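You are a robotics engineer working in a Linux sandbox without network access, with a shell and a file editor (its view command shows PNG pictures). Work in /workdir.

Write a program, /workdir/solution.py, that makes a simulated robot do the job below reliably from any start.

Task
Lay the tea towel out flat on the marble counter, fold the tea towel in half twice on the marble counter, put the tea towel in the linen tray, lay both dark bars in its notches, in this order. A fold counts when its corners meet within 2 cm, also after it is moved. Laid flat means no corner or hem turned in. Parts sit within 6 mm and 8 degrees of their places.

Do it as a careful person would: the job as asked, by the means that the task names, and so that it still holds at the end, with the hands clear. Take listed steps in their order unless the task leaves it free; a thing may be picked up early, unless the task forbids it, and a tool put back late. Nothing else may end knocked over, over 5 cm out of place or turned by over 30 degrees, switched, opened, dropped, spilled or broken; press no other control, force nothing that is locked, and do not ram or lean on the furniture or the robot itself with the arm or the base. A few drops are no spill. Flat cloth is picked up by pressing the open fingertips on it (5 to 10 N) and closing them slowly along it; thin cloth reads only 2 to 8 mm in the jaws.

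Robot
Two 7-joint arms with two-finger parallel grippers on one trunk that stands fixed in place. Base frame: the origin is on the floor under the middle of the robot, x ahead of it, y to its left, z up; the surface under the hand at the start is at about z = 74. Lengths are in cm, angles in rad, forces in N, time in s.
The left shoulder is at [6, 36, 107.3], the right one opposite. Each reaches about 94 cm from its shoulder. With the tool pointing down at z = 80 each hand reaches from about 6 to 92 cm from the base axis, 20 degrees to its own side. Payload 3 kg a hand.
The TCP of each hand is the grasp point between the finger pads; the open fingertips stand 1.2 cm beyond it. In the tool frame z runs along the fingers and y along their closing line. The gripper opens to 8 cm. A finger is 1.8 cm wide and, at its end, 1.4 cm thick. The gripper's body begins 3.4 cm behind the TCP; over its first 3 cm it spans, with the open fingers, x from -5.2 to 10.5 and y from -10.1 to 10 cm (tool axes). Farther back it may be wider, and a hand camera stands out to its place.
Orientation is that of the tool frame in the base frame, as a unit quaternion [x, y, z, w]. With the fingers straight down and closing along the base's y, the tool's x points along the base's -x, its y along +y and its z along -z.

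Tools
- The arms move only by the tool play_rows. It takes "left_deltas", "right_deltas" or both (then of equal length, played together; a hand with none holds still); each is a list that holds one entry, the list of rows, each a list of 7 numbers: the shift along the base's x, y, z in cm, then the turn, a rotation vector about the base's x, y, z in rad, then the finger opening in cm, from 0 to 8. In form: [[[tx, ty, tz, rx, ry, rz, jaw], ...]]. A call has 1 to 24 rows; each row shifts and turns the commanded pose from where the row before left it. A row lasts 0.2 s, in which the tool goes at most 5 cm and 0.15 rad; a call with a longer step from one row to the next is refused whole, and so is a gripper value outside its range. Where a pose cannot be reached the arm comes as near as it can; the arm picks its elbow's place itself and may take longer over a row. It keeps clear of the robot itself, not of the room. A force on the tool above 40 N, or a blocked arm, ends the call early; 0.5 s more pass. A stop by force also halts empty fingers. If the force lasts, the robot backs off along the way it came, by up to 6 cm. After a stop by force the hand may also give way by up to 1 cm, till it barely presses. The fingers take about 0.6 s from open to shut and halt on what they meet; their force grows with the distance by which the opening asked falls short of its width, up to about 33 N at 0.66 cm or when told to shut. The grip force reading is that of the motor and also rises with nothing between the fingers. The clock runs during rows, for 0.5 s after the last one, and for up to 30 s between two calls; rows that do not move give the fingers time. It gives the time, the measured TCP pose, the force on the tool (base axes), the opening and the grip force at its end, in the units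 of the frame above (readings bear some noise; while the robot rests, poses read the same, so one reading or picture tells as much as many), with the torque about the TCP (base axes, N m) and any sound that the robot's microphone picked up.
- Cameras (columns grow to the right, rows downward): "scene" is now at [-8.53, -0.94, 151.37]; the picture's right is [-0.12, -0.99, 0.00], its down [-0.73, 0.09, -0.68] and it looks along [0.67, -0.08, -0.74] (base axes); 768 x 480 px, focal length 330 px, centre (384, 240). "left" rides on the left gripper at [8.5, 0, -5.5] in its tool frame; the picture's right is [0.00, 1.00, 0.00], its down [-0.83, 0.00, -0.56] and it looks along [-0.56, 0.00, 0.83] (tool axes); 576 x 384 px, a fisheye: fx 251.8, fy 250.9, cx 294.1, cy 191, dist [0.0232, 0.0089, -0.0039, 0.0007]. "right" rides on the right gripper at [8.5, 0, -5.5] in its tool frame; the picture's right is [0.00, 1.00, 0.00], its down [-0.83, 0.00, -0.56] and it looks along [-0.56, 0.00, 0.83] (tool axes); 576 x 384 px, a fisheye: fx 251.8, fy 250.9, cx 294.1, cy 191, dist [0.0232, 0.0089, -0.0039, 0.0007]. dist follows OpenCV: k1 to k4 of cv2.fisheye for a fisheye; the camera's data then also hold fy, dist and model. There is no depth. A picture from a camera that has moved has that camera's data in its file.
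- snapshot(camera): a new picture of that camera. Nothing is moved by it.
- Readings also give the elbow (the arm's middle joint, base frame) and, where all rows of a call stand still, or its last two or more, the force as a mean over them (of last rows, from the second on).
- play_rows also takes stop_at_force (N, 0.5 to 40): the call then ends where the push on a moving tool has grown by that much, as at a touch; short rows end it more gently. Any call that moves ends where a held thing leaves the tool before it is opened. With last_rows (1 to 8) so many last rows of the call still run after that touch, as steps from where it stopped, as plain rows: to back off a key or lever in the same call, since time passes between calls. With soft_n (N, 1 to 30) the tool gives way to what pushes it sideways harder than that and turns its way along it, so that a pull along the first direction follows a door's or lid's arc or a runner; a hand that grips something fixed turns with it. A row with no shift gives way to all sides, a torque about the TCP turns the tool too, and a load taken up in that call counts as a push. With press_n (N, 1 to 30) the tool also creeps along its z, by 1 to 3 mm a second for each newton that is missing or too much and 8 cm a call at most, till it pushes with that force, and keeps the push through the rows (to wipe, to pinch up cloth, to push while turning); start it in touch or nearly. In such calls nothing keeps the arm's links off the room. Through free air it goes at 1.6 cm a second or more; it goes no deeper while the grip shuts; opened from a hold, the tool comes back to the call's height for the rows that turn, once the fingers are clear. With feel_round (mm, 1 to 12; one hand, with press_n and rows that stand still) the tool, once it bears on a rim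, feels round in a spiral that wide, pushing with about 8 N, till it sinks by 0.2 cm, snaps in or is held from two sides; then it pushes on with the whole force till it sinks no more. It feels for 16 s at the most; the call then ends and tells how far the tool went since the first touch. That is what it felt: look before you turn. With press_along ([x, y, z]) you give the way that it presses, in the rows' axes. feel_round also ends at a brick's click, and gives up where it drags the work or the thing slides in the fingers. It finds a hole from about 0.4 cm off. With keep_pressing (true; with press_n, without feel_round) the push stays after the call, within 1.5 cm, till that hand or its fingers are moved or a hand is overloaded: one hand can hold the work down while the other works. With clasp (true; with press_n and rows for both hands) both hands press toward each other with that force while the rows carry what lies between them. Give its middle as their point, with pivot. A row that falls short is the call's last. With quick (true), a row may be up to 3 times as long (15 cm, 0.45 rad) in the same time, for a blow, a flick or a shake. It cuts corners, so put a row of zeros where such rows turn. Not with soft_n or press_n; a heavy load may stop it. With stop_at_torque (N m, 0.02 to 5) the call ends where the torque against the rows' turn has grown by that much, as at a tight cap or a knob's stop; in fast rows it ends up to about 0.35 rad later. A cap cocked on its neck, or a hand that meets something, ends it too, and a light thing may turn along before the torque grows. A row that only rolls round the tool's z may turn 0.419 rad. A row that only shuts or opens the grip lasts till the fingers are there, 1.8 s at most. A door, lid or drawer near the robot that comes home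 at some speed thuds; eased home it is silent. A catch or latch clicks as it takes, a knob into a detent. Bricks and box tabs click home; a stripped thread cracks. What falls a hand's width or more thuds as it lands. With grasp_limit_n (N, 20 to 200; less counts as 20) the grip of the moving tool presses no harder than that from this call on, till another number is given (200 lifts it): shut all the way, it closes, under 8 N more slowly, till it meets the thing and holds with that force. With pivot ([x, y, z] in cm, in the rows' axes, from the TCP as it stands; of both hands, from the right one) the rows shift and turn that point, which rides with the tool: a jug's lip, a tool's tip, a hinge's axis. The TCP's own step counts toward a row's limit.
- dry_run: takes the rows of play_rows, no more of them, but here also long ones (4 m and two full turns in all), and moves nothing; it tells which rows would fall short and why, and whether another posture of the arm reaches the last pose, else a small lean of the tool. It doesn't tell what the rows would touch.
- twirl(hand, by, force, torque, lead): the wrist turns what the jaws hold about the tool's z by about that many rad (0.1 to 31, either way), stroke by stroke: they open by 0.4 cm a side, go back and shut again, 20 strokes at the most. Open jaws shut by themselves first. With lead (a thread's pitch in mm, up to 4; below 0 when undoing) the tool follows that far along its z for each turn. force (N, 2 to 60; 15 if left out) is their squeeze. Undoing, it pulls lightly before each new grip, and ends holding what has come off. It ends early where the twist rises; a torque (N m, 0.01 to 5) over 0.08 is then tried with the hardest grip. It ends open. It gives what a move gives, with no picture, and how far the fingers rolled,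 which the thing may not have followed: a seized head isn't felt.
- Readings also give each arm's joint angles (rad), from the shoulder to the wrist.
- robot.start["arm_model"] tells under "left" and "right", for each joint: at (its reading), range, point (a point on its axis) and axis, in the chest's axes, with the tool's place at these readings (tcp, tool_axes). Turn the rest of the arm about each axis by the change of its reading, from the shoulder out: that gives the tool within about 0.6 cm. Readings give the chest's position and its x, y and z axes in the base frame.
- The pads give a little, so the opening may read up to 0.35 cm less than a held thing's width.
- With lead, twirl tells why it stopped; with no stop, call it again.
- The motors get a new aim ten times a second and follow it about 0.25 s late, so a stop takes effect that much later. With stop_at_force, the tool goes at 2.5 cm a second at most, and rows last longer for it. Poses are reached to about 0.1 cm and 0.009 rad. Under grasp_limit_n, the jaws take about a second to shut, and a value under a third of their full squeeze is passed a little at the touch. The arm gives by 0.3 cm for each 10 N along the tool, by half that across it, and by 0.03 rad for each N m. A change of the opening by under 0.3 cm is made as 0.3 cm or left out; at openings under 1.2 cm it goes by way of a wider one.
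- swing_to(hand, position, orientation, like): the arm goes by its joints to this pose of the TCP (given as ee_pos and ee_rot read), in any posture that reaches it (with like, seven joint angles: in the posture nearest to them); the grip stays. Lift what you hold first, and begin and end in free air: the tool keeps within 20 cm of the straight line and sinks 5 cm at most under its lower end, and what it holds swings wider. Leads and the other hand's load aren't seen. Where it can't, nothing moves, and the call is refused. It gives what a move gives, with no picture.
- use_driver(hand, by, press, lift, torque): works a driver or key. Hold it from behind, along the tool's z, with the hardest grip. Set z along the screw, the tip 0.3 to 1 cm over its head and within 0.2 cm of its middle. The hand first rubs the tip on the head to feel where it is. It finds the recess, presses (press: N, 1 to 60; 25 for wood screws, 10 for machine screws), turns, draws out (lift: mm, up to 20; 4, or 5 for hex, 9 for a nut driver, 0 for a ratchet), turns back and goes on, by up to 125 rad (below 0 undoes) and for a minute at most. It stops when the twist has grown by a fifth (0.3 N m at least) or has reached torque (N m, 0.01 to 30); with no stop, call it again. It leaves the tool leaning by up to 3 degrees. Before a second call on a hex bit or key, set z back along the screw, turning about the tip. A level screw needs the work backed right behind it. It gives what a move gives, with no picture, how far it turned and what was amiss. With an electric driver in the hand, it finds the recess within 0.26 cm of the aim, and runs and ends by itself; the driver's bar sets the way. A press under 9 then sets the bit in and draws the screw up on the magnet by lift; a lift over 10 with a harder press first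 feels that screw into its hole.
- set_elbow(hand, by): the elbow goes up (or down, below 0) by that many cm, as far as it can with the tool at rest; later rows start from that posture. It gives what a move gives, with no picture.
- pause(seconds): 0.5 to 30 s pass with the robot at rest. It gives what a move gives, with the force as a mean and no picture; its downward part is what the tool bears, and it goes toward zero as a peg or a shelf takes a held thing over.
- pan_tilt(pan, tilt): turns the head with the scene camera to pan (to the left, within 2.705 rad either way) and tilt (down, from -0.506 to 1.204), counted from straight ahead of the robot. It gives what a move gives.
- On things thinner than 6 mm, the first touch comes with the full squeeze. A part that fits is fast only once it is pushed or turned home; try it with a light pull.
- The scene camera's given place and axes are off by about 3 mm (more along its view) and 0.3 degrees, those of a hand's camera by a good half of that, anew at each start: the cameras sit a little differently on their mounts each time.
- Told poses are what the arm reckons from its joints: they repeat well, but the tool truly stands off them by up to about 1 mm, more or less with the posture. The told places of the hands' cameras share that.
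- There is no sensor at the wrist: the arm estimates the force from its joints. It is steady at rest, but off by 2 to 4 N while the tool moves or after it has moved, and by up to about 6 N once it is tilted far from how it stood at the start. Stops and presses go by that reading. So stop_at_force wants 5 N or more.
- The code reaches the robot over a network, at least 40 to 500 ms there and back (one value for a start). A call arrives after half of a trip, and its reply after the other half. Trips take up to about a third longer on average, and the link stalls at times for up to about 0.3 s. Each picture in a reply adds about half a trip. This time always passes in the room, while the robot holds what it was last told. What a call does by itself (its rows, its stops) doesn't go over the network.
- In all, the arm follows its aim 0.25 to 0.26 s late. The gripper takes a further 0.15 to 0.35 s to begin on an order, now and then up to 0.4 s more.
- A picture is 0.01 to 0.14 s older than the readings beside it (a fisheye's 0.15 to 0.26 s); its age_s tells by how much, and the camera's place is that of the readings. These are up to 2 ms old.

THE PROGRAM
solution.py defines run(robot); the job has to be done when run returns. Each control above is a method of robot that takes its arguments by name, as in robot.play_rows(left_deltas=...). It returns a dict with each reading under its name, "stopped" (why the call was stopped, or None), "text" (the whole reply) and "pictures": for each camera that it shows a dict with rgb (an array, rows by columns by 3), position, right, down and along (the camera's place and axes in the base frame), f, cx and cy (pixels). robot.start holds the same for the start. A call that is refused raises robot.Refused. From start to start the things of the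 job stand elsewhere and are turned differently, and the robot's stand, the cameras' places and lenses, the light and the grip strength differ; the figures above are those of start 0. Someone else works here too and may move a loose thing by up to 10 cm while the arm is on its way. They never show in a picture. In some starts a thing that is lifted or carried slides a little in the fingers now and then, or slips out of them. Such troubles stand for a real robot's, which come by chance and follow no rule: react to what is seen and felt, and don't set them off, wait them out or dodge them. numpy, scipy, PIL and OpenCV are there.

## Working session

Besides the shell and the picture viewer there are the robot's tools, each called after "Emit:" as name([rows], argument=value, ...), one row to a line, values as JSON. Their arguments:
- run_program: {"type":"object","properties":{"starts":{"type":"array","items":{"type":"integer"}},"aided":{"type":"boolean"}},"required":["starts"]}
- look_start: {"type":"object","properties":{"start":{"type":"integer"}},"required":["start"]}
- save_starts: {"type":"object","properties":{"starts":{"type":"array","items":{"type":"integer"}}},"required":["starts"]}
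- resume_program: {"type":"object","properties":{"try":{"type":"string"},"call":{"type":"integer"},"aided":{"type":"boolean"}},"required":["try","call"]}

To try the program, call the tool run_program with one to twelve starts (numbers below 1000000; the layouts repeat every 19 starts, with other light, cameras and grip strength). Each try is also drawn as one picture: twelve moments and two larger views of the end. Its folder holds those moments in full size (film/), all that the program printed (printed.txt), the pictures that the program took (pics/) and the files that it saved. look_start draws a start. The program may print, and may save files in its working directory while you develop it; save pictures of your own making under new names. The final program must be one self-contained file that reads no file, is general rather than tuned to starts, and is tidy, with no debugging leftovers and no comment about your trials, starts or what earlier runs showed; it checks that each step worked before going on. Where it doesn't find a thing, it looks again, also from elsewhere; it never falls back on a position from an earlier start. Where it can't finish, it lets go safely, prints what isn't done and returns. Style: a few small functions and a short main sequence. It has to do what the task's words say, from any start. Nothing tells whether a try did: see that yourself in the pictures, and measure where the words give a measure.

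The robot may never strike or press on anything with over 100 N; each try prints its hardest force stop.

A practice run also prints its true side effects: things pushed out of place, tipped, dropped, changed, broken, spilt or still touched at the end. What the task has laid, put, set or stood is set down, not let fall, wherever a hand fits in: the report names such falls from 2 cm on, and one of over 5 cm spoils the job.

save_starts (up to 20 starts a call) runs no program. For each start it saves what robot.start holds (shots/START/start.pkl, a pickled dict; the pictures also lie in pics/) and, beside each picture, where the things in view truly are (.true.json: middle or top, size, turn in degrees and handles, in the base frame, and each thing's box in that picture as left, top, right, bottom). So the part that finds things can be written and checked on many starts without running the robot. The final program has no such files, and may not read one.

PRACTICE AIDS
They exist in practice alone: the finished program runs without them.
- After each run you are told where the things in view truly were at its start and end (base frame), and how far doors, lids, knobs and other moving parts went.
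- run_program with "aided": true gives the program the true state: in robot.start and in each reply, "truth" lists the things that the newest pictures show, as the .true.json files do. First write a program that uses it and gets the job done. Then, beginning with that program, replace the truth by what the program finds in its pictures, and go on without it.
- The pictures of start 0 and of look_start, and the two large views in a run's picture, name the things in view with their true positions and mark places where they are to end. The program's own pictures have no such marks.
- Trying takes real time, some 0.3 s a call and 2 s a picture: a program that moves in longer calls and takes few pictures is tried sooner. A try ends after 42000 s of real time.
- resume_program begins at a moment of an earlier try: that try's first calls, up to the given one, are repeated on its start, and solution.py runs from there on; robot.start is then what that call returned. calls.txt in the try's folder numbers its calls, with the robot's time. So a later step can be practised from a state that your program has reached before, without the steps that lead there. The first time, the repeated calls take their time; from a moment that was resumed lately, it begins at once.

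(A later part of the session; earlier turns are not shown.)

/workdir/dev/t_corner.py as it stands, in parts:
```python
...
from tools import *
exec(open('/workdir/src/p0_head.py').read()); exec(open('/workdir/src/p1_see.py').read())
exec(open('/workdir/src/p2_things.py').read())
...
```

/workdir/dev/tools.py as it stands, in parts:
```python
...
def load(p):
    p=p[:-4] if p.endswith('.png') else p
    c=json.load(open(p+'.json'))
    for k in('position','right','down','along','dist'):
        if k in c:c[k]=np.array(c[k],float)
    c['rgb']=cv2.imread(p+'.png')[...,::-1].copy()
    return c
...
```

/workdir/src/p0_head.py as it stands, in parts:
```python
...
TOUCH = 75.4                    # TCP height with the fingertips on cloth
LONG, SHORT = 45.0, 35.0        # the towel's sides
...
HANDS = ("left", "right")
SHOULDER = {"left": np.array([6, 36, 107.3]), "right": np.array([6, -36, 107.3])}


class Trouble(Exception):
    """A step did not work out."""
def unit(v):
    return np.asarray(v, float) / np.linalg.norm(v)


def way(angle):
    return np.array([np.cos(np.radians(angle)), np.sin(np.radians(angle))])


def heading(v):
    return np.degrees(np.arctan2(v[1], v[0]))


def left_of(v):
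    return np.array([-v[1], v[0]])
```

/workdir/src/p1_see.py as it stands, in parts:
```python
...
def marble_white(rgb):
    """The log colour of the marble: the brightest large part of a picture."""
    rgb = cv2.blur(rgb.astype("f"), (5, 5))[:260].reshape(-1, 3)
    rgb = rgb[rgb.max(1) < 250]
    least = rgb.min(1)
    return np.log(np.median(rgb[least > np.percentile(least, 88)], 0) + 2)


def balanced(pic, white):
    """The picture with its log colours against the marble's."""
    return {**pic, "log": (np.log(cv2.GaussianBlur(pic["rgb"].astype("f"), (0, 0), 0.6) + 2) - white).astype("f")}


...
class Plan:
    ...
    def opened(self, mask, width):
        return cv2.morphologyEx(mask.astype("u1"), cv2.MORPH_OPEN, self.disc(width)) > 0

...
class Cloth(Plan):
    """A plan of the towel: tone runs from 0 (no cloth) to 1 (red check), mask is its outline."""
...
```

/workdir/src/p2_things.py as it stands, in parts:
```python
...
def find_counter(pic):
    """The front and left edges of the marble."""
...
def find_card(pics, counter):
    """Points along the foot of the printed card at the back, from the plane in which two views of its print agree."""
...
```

View /workdir/v/a.png

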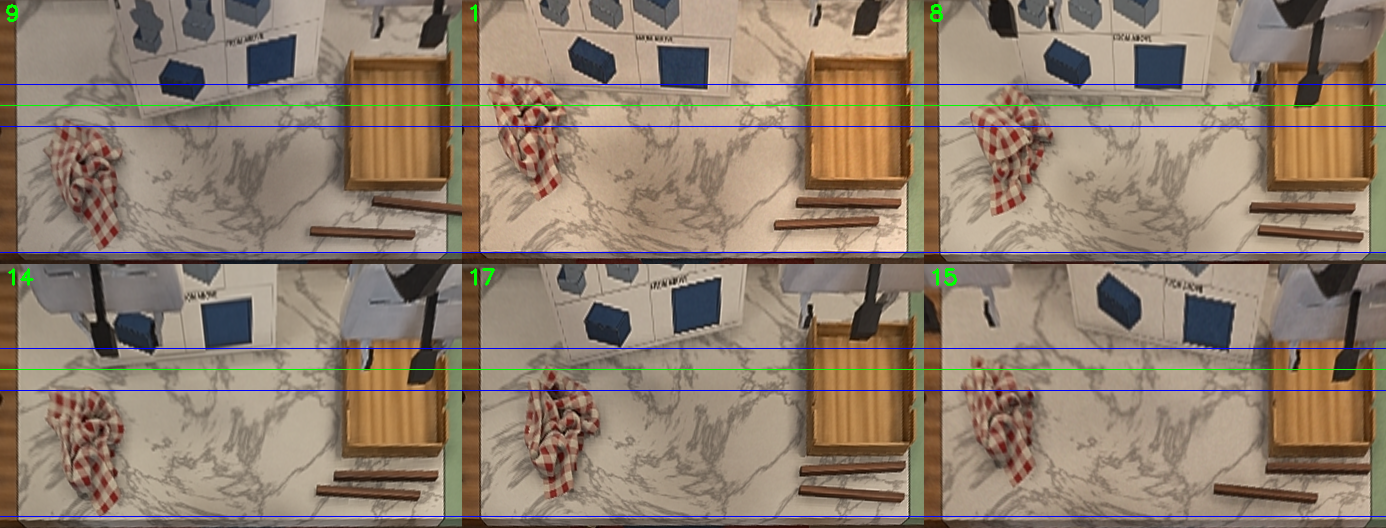

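```bash
cd /workdir; cat > src/p3_move.py <<'E'


# ---------------------------------------------------------------- moving

def pose(at, z, yaw, lean=0.0):
    """A hand's pose: it faces the heading yaw, and its fingers lean away from the robot by lean."""
    return np.array([at[0], at[1], z, yaw, lean], float)


def raised(spot, z):
    return pose(spot, z, *spot[3:])


def wrist_turn(hand, yaw):
    """The heading as it lies within the hand's turning range."""
    return (yaw - MID_YAW[hand] + 180) % 360 - 180 + MID_YAW[hand]


def orientation(hand, spot):
    """The tool's orientation for a pose, tipped outward where the arm is too short for it."""
    out = spot[:3] - SHOULDER[hand]
    turn = Rotation.from_euler("zy", [spot[3], -spot[4]], degrees=True) * DOWN
    tips = Rotation.from_rotvec(np.outer(np.arange(0, 1.2, 0.015), unit([out[1], -out[0], 0]))) * turn
    fingers = tips.apply([0, 0, 1])
    wrist = out - 20.7 * fingers
    along = (wrist * fingers).sum(1)
    stretch = np.hypot(along, np.linalg.norm(wrist - along[:, None] * fingers, axis=1) - 8.8)
    return tips[int(np.argmin(np.maximum(stretch, 70)))]


class Arms:
    """Both arms and the cameras."""

    def __init__(self, robot):
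        self.robot, self.state = robot, dict(robot.start)
        self.jaw = {hand: self.opening(hand) * (self.opening(hand) > 2) for hand in HANDS}
        self.white = {}

    def at(self, hand):
        return np.array(self.state[hand + "_ee_pos"], float)

    def turn(self, hand):
        return Rotation.from_quat(self.state[hand + "_ee_rot"])

    def here(self, hand, z=None):
        """The upright pose nearest to the hand's, at height z if that is given."""
        q = (self.turn(hand) * DOWN.inv()).as_quat()
        yaw = wrist_turn(hand, np.degrees(2 * np.arctan2(q[2], q[3])))
        return pose(self.at(hand), z or self.at(hand)[2], yaw)

    def opening(self, hand):
        return min(self.state[hand + "_opening"], 8.0)

    def holds(self, hand):
        return self.jaw[hand] == 0 and self.opening(hand) > 0.08

    def play(self, rows, **options):
        """Play rows for one or both hands and tell whether they were cut short."""
        reply = self.robot.play_rows(**{h + "_deltas": [np.asarray(r, float).tolist()] for h, r in rows.items()}, **options)
        self.state.update(reply)
        if "left the tool" in (reply["stopped"] or ""):
            raise Trouble("the load slipped out of the fingers")
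        return bool(reply["stopped"])

    def leg(self, hand, start, turn, end, count):
        """The rows that take a hand from a pose, held at the given turn, to another."""
        extra = (turn * orientation(hand, start).inv()).as_rotvec()
        turns = Rotation.concatenate([Rotation.from_rotvec(extra * (1 - s)) * orientation(hand, start + (end - start) * s)
                                      for s in np.linspace(0, 1, count + 1)])
        shift = np.tile((end - start)[:3] / count, (count, 1))
        return np.c_[shift, (turns[1:] * turns[:-1].inv()).as_rotvec(), np.full(count, self.jaw[hand])]

    def rows(self, paths, step):
        """The rows that take the hands through their lists of poses together."""
        rows, starts = {hand: [] for hand in paths}, {hand: (self.here(hand), self.turn(hand)) for hand in paths}
        for ends in zip(*paths.values()):
            count, excess = 1, 2
            while excess > 1:
                legs = {hand: self.leg(hand, *starts[hand], end, count) for hand, end in zip(paths, ends)}
                excess = max(np.linalg.norm(leg[:, :6].reshape(-1, 2, 3) / [[step], [0.145]], axis=2).max()
                             for leg in legs.values())
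                count = int(np.ceil(count * excess))
            for hand, end in zip(paths, ends):
                rows[hand] += list(legs[hand])
                starts[hand] = end, orientation(hand, end)
        return rows

    def move(self, step=4.8, **paths):
        """Move the hands through their lists of poses, by at most step in a row."""
        rows = self.rows(paths, step)
        for first in range(0, len(rows[next(iter(rows))]), 24):
            if self.play({hand: r[first:first + 24] for hand, r in rows.items()}):
                raise Trouble(self.state["stopped"])
        for hand, path in paths.items():
            if np.linalg.norm(self.at(hand) - path[-1][:3]) > 1.5:
                raise Trouble(f"the {hand} hand did not get where it was sent")

    def feel(self, force, **paths):
        """Move slowly and tell whether a push of that force ended the move."""
        return self.play(self.rows(paths, 0.5), stop_at_force=force)

    def grip(self, **widths):
        self.jaw.update(widths)
        self.play({hand: [[0] * 6 + [width]] for hand, width in widths.items()})

    def pinch(self, width=4.4, sweep=(0, 0), **spots):
        """Press the open fingers on the cloth and close them along it, shifting by sweep meanwhile."""
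        self.jaw.update(dict.fromkeys(spots, width))
        self.move(step=3, **{hand: [raised(spot, TOUCH + 3), spot] for hand, spot in spots.items()})
        widths = np.linspace(width, 1.4, round(width * 0.8) + 1)[1:]
        rows = [[0] * 6 + [width]] * 2 + [[*np.divide(sweep, len(widths)), 0, 0, 0, 0, w] for w in widths]
        self.play(dict.fromkeys(spots, rows), press_n=7)
        self.grip(**dict.fromkeys(spots, 0))
        if not all(self.holds(hand) for hand in spots):
            raise Trouble("the pinch caught no cloth")

    def release(self, *hands, width=3.5, z=86):
        self.grip(**dict.fromkeys(hands, width))
        self.move(**{hand: [self.here(hand, max(z, self.at(hand)[2]))] for hand in hands})

    def rest(self, seconds):
        self.state.update(self.robot.pause(seconds=seconds))

    def look(self, camera):
        pic = self.robot.snapshot(camera=camera)["pictures"][camera]
        if camera not in self.white:
            self.white[camera] = marble_white(pic["rgb"])
        return balanced(pic, self.white[camera])
E
cat > src/p4_towel.py <<'E'


# ---------------------------------------------------------------- the towel

Site = namedtuple("Site", "front left back lane")


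def survey(arms):
    """The marble's edges, how far back it is free, and the y of the middle of the towel's place."""
    rough = find_counter(arms.look("scene"))
    arms.move(left=[pose((rough.front + 11, rough.left - 28), 107, 0)],
              right=[pose((rough.front + 11, rough.left - 72), 107, 0)])
    arms.rest(0.5)
    pics = [arms.look(hand) for hand in HANDS]
    counter = find_counter(pics[0]) or rough
    card = find_card(pics, counter)
    back = counter.front + 45 if card is None else card[:, 0].min()
    return Site(counter.front, counter.left, back, np.clip(12, counter.left - 37, counter.left - 26))


def parked(site, hand):
    return pose((site.front + 8, site.lane + {"left": 26, "right": -42}[hand]), 104, 0)


def view(arms, site, hand, y, z=105):
    """The towel as one hand's camera sees it from over the front of the counter."""
    arms.move(**{hand: [pose((site.front + 10, y), z, 0)]})
    return Cloth(arms.look(hand), site)


def hem_pose(hand, corner, z=TOUCH):
    """Where a hand pinches the long hem next to a corner."""
    return pose(corner.at + 1.6 * corner.long + 0.2 * corner.short, z, wrist_turn(hand, heading(corner.long)))


def can_pinch(site, hand, corner):
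    spot = hem_pose(hand, corner)
    return (np.linalg.norm(spot[:2] - SHOULDER[hand][:2]) < 79 and abs(spot[3] - MID_YAW[hand]) < 155
            and site.front + 0.3 < spot[0] < site.back - 9)


def pinch_corners(arms, site, **corners):
    """Hover over the corners, look at them again and pinch them."""
    arms.jaw.update(dict.fromkeys(corners, 4.4))
    arms.move(**{hand: [hem_pose(hand, c, max(arms.at(hand)[2] - 8, 88)), hem_pose(hand, c, 87)] for hand, c in corners.items()})
    for hand, corner in corners.items():
        corners[hand] = fit_corner(Cloth(arms.look(hand), site), *corner[:4])
        if corners[hand].misfit > 0.13:
            raise Trouble("the corner is no longer there")
    arms.pinch(**{hand: hem_pose(hand, corner) for hand, corner in corners.items()})


def pinch_tip(arms, hand, cloth, outward):
    """Take a wide pinch of the end of the cloth that lies farthest in a direction."""
    points = cloth.points(cloth.opened(cloth.mask, 2.5))
    depth = (points @ outward).max() - points @ outward
    spot = pose(points[np.abs(depth - 2.5) < 1].mean(0), TOUCH + 0.3, 0)
    arms.move(**{hand: [raised(spot, 88)]})
    arms.pinch(width=7, **{hand: spot})


def abreast(y, span, *points):
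    """Paths for both hands, facing each other, through points (x, z, lean)."""
    return {hand: [pose((x, y + side * span / 2), z, -90 * side, lean) for x, z, lean in points]
            for hand, side in zip(HANDS, (1, -1))}


def trail(arms, site, start, end):
    """Hang the towel from the left hand and lay it in a line, so that the corner opposite trails behind."""
    x, side = site.front + 12, np.sign(end - start)
    arms.move(left=[pose((x, arms.at("left")[1]), 102, arms.here("left")[3]), pose((x, start + 12 * side), 134, -90),
                    pose((x, start), 131, -90)], right=[parked(site, "right")] * 3)
    arms.move(step=3, left=[pose((x, start + 36 * side), 90, -90), pose((x, end), 80, -90)])


def lay_diagonal(arms, site):
    """Lay the towel, held by opposite corners, as a triangle whose free corners point at the robot."""
    span = np.linalg.norm(arms.at("left") - arms.at("right"))
    y, x = min(site.lane + 29, site.left - 5) - span / 2, min(site.front + 29, site.back - 4)
    arms.move(right=[arms.here("right", 82)])
    arms.move(**abreast(y, span, (site.front + 8, 108, 0), (site.front - 1, 100, 0)))
    paths = abreast(y, span, (x - 3, 82, 25), (x, 79, 25))
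    paths["right"][-1][2] = 77.5
    arms.move(step=2.5, **paths)
    arms.release("right")


def hem_mate(site, first, held, corners):
    """The corner at the other end of the long hem from the first one, which is held, or None."""
    for corner in corners:
        to_hand = held[:2] - corner.at
        if sum(corner.reds + first.reds) % 2 and (np.linalg.norm(to_hand) > 37 or corner.reds[1] == first.reds[1]):
            if unit(to_hand) @ (corner.short - corner.long) > 0.5:
                corner = Corner(corner.at, corner.short, corner.long, corner.reds[::-1], corner.misfit)
            if can_pinch(site, "right", corner):
                return corner
    return None


def take_long_hem(arms, site, first):
    """From one corner, get both ends of a long hem into the hands."""
    pinch_corners(arms, site, left=first)
    for _ in range(2):
        trail(arms, site, site.left - 54, site.left - 4)
        cloth = view(arms, site, "right", site.left - 47)
        corners = find_corners(cloth, CLEAR)
        mate = hem_mate(site, first, arms.at("left"), corners)
        if not mate:
            tips = [c for c in corners if arms.at("left")[1] - c.at[1] > 42 and can_pinch(site, "right", c)]
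            if tips:
                pinch_corners(arms, site, right=tips[0])
            else:
                pinch_tip(arms, "right", cloth, way(-90))
            lay_diagonal(arms, site)
            corners = find_corners(view(arms, site, "right", site.lane - 6), CLEAR)
            mate = hem_mate(site, first, arms.at("left"), corners)
        if mate:
            return pinch_corners(arms, site, right=mate)
    raise Trouble("the second corner does not show")


def lay_flat(arms, site):
    """Hang the towel by its long hem and lay it down toward the robot."""
    arms.move(**{hand: [arms.here(hand, 86)] for hand in HANDS})
    arms.move(**abreast(site.lane, 33, (site.front + 14, 115, 0)))
    arms.feel(7, **abreast(site.lane, SPAN, (site.front + 14, 115, 0)))
    if arms.at("left")[1] - arms.at("right")[1] < 38:
        raise Trouble("the hands hold a short hem")
    x = site.front + 39
    arms.move(step=3, **abreast(site.lane, SPAN, (x, 113, 10), (x, LAY[0], 10)))
    arms.rest(1.5)
    arms.move(step=LAY[3], **abreast(site.lane, SPAN, (x - LAY[1], LAY[2], 10), (x - 33, 80, 30), (x - 36, 77, 30)))
    arms.release(*HANDS)


def put_down(arms, site):
    """Lower what cloth the hands hold on to the counter, and take them clear."""
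    holding = [hand for hand in HANDS if arms.holds(hand) and arms.at(hand)[2] > 79]
    if holding:
        spots = {hand: arms.here(hand) for hand in holding}
        for spot in spots.values():
            spot[:2] = site.front + 12, np.clip(spot[1], site.lane - 18, site.lane + 18)
        arms.move(step=3, **{hand: [spot, raised(spot, 79)] for hand, spot in spots.items()})
    arms.release(*HANDS, z=92)


def long_hems(corners):
    """The pairs of corners that a long hem joins, each with its left corner first."""
    for a, b in permutations(corners, 2):
        if a.at[1] > b.at[1] and 38 < np.linalg.norm(a.at - b.at) < LONG + 1.5 and sum(a.reds + b.reds) % 2:
            yield along_hem(a, b.at), along_hem(b, a.at)


def along_hem(corner, toward):
    """The corner with the hem that runs toward a point taken as its long one."""
    if (toward - corner.at) @ (corner.short - corner.long) > 0:
        return Corner(corner.at, corner.short, corner.long, corner.reds[::-1], corner.misfit)
    return corner


def lies_flat(cloth, near, far):
    """Whether two long hems are those of the towel lying flat."""
    a, b, c, d = [corner.at for corner in near + far[::-1]]
    lengths = np.linalg.norm([a - b, c - d, a - d, b - c, a - c, b - d], axis=1)
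    s, t = np.mgrid[0.04:0.97:0.02, 0.05:0.96:0.05].reshape(2, -1, 1)
    covered = cloth.at(cloth.mask.astype("f"), (1 - t) * (a + s * (b - a)) + t * (d + s * (c - d))).mean()
    return covered > 0.98 and np.abs(lengths - np.repeat([LONG, SHORT, np.hypot(LONG, SHORT)], 2)).max() < 1.5


def spread(arms, site):
    """Lay the towel out flat and give the corners of its near hem."""
    for _ in range(TRIES):
        try:
            arms.move(right=[parked(site, "right")])
            cloth = view(arms, site, "left", site.lane + 4)
            corners = find_corners(cloth, CLEAR)
            hems = sorted(long_hems(corners), key=lambda hem: hem[0].at[0] + hem[1].at[0])
            if len(hems) > 1 and lies_flat(cloth, hems[0], hems[-1]):
                return hems[0]
            hems = [hem for hem in hems if all(can_pinch(site, *pair) for pair in zip(HANDS, hem))]
            corners = [corner for corner in corners if can_pinch(site, "left", corner)]
            if hems:
                pinch_corners(arms, site, left=hems[0][0], right=hems[0][1])
            elif corners:
                take_long_hem(arms, site, corners[0])
            else:
                pinch_tip(arms, "left", cloth, way(180))
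                trail(arms, site, site.left - 6, site.left - 56)
                raise Trouble("no corner shows")
            lay_flat(arms, site)
        except Trouble as trouble:
            print("Spreading the towel again:", trouble)
            put_down(arms, site)
    raise Trouble("the towel is not laid flat")


def fold_once(arms, site, near):
    """Fold the near hem on to the far one."""
    pinch_corners(arms, site, left=near[0], right=near[1])
    y, x = (arms.at("left")[1] + arms.at("right")[1]) / 2, site.front + 4
    arms.move(step=2.5, **abreast(y, SPAN, (x - 1, 82, 0), (x, 96, 0)))
    arms.rest(0.5)
    far = {}
    for hand in HANDS:
        expected = arms.at(hand)[:2] + (17, 0)
        seen = [c for c in find_corners(Cloth(arms.look(hand), site), CLEAR) if np.linalg.norm(c.at - expected) < 6]
        if not seen:
            raise Trouble("the far hem does not show")
        far[hand] = seen[0].at
    along = unit(far["right"] - far["left"])
    print("far", far)
    arms.move(step=2, **{hand: [pose(far[hand] + side * 1.6 * along - short * left_of(along), z, heading(side * along), lean)
                                for short, z, lean in FOLD1] for hand, side in zip(HANDS, (1, -1))})
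    arms.release(*HANDS)
    return far["left"], far["right"]


def fold_again(arms, site, left, right):
    """Fold the left end on to the right one."""
    arms.move(right=[parked(site, "right")])
    view(arms, site, "left", site.lane + 14, 98)
    view(arms, site, "left", site.lane - 8, 98)
    along = unit(right - left)
    start, end = [corner - SHORT / 4 * left_of(along) for corner in (left, right)]
    yaw = heading(left_of(along))
    arms.move(left=[pose(start, 90, yaw)])
    arms.look("left")
    arms.pinch(left=pose(start + 0.2 * along, TOUCH + 0.1, yaw))
    arms.move(step=2.5, left=[pose(start + 3 * along, 82, yaw), pose(start + 12 * along, 91, yaw)]
              + [pose(end - short * along, z, yaw) for short, z in FOLD2])
    arms.look("left")
    arms.release("left")
    view(arms, site, "left", site.lane - 11, 98)
E
cat > dev/spy.py <<'E'


# ---- dev wrapper
import builtins, os, sys, traceback
START = int(os.getcwd().split("start")[-1])
def log(*a):
    with open("log.txt", "a") as f: builtins.print(*a, file=f)
def print(*a):
    log("**", *a); builtins.print(*a)
class Spy:
    def __init__(s, robot): s.r = robot; s.start = robot.start; s.Refused = robot.Refused; s.n = 0; s.seen = {}; s.truth = robot.start.get("truth")
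    def __getattr__(s, name):
        def f(**k):
            r = getattr(s.r, name)(**k); s.n += 1
            who = ">".join(fr.name for fr in traceback.extract_stack()[:-1] if fr.filename == f.__code__.co_filename and fr.name not in ("run", "_run", "play", "<listcomp>", "<dictcomp>", "<module>"))
            line = f"{s.n} [{r.get('t', 0):.0f}] {who}"
            if name == "snapshot": line += " " + k["camera"]
            else:
                for h in HANDS:
                    if h + "_deltas" in k: line += f" {h[0].upper()}{np.round(r[h + '_ee_pos'], 1).tolist()} F{np.round(r[h + '_force']).astype(int).tolist()} o{r[h + '_opening']}".replace(", ", ",")
                if r.get("stopped"): line += " STOP " + r["stopped"][:70]
            s.truth = r.get("truth") or s.truth
            for t in r.get("truth") or []:
                if t["name"] == "tea towel":
                    v = f"{t['own_corners']} {t['lies_open']} {t['top_z']}".replace(", ", ",")
                    if v != s.seen.get("t"): line += "\n      T " + v
                    s.seen["t"] = v
            log(line)
            return r
        return f
_find = find_corners
def find_corners(cloth, limit=0.2):
    cs = _find(cloth, 0.14)
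    log("   corners", [(np.round(c.at, 1).tolist(), round(heading(c.long)), c.reds, round(float(c.misfit), 3)) for c in cs[:6]])
    return [c for c in cs if c.misfit < limit]
_fit = fit_corner
def fit_corner(*a):
    c = _fit(*a)
    if sys._getframe(1).f_code.co_name != "find_corners": log("   refit", np.round(c.at, 1).tolist(), round(heading(c.long)), c.reds, round(float(c.misfit), 3))
    return c
_run = globals().get("run")
def run(robot):
    try: (globals().get("trial") or _run)(Spy(robot))
    except Exception:
        log(traceback.format_exc()); builtins.print(traceback.format_exc()[-300:])
E
cat > dev/x1.py <<'E'
CLEAR, SPAN, TRIES = 0.092, 41.5, 4
LAY = [(110.5, 8, 105.5, 3), (110.5, 10, 106, 4.8), (110, 6, 105, 2.5)][START % 3]
FOLD1 = [[(13, 90.5, 0), (6, 83.5, 0), (1.6, 76.2, 0)], [(13, 90.5, -10), (6, 83.5, -20), (1.6, 76.6, -20)]][START % 2]
FOLD2 = [(22, 95), (8, 83.5), (1.8, 76.6)]
def trial(robot):
    arms = Arms(robot)
    site = survey(arms); print(site, LAY, FOLD1)
    near = spread(arms, site); print("FLAT")
    fold_again(arms, site, *fold_once(arms, site, near))
E
python - <<'E'
import re
p='/workdir/src/p0_head.py'; s=open(p).read()
s=s.replace('''"right": np.array([6, -36, 107.3])}
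''','''"right": np.array([6, -36, 107.3])}
MID_YAW = {"left": -65, "right": 35}    # the middle of each wrist's turning range
DOWN = Rotation.from_quat([0, 1, 0, 0])
''')
open(p,'w').write(s)
E
cat > dev/build.sh <<'E'
#!/bin/bash
# build.sh [experiment]  -> solution.py ; "final" leaves the wrapper out
cd /workdir
if [ "$1" = final ]; then cat src/p*.py > solution.py; else cat src/p*.py dev/spy.py ${1:+dev/$1.py} > solution.py; fi
python -m py_compile solution.py && wc -l solution.py
E
chmod +x dev/build.sh; dev/build.sh x1
cat > /tmp/b.py <<'E'
import pickle,time,os
os.makedirs('/tmp/x_start0',exist_ok=True); os.chdir('/tmp/x_start0')
exec(open('/workdir/solution.py').read())
class R:
    start=pickle.load(open('/workdir/shots/0/start.pkl','rb'))
a=Arms(R()); print(a.jaw,a.here('left'),a.here('right'), [k for k in R.start])
t=time.time(); r=a.rows(abreast(12,41.5,(60,115,0),(88,110,10),(47,77,30)),3); print(time.time()-t,len(r['left'])); print(np.round(r['right'],2)[::3])
E
python /tmp/b.py
```

```text
722 solution.py
{'left': 8.0, 'right': 8.0} [57.13 18.04 99.28  0.    0.  ] [ 49.3  -30.33 106.82   0.     0.  ] ['stopped', 'text', 't', 'left_ee_pos', 'left_ee_rot', 'left_force', 'left_moment', 'left_opening', 'left_grip_force', 'left_joint angles', 'left_elbow', 'right_ee_pos', 'right_ee_rot', 'right_force', 'right_moment', 'right_opening', 'right_grip_force', 'right_joint angles', 'right_elbow', 'chest position', 'chest axes', 'head pan, tilt', 'pictures', 'arm_model']
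0.020303010940551758 40
[[ 0.97  1.96  0.74 -0.    0.    0.14  8.  ]
 [ 0.97  1.96  0.74 -0.    0.    0.14  8.  ]
 [ 0.97  1.96  0.74 -0.    0.    0.14  8.  ]
 [ 0.97  1.96  0.74 -0.    0.    0.14  8.  ]
 [ 2.8   0.   -0.5   0.   -0.02  0.    8.  ]
 [ 2.8   0.   -0.5   0.   -0.02  0.    8.  ]
 [ 2.8   0.   -0.5   0.03 -0.1  -0.    8.  ]
 [-2.16  0.   -1.74 -0.05  0.12 -0.    8.  ]
 [-2.16  0.   -1.74  0.   -0.02  0.    8.  ]
 [-2.16  0.   -1.74  0.   -0.02  0.    8.  ]
 [-2.16  0.   -1.74  0.   -0.02  0.    8.  ]
 [-2.16  0.   -1.74 -0.   -0.02 -0.    8.  ]
 [-2.16  0.   -1.74  0.   -0.02  0.    8.  ]
 [-2.16  0.   -1.74 -0.   -0.02  0.    8.  ]]
```

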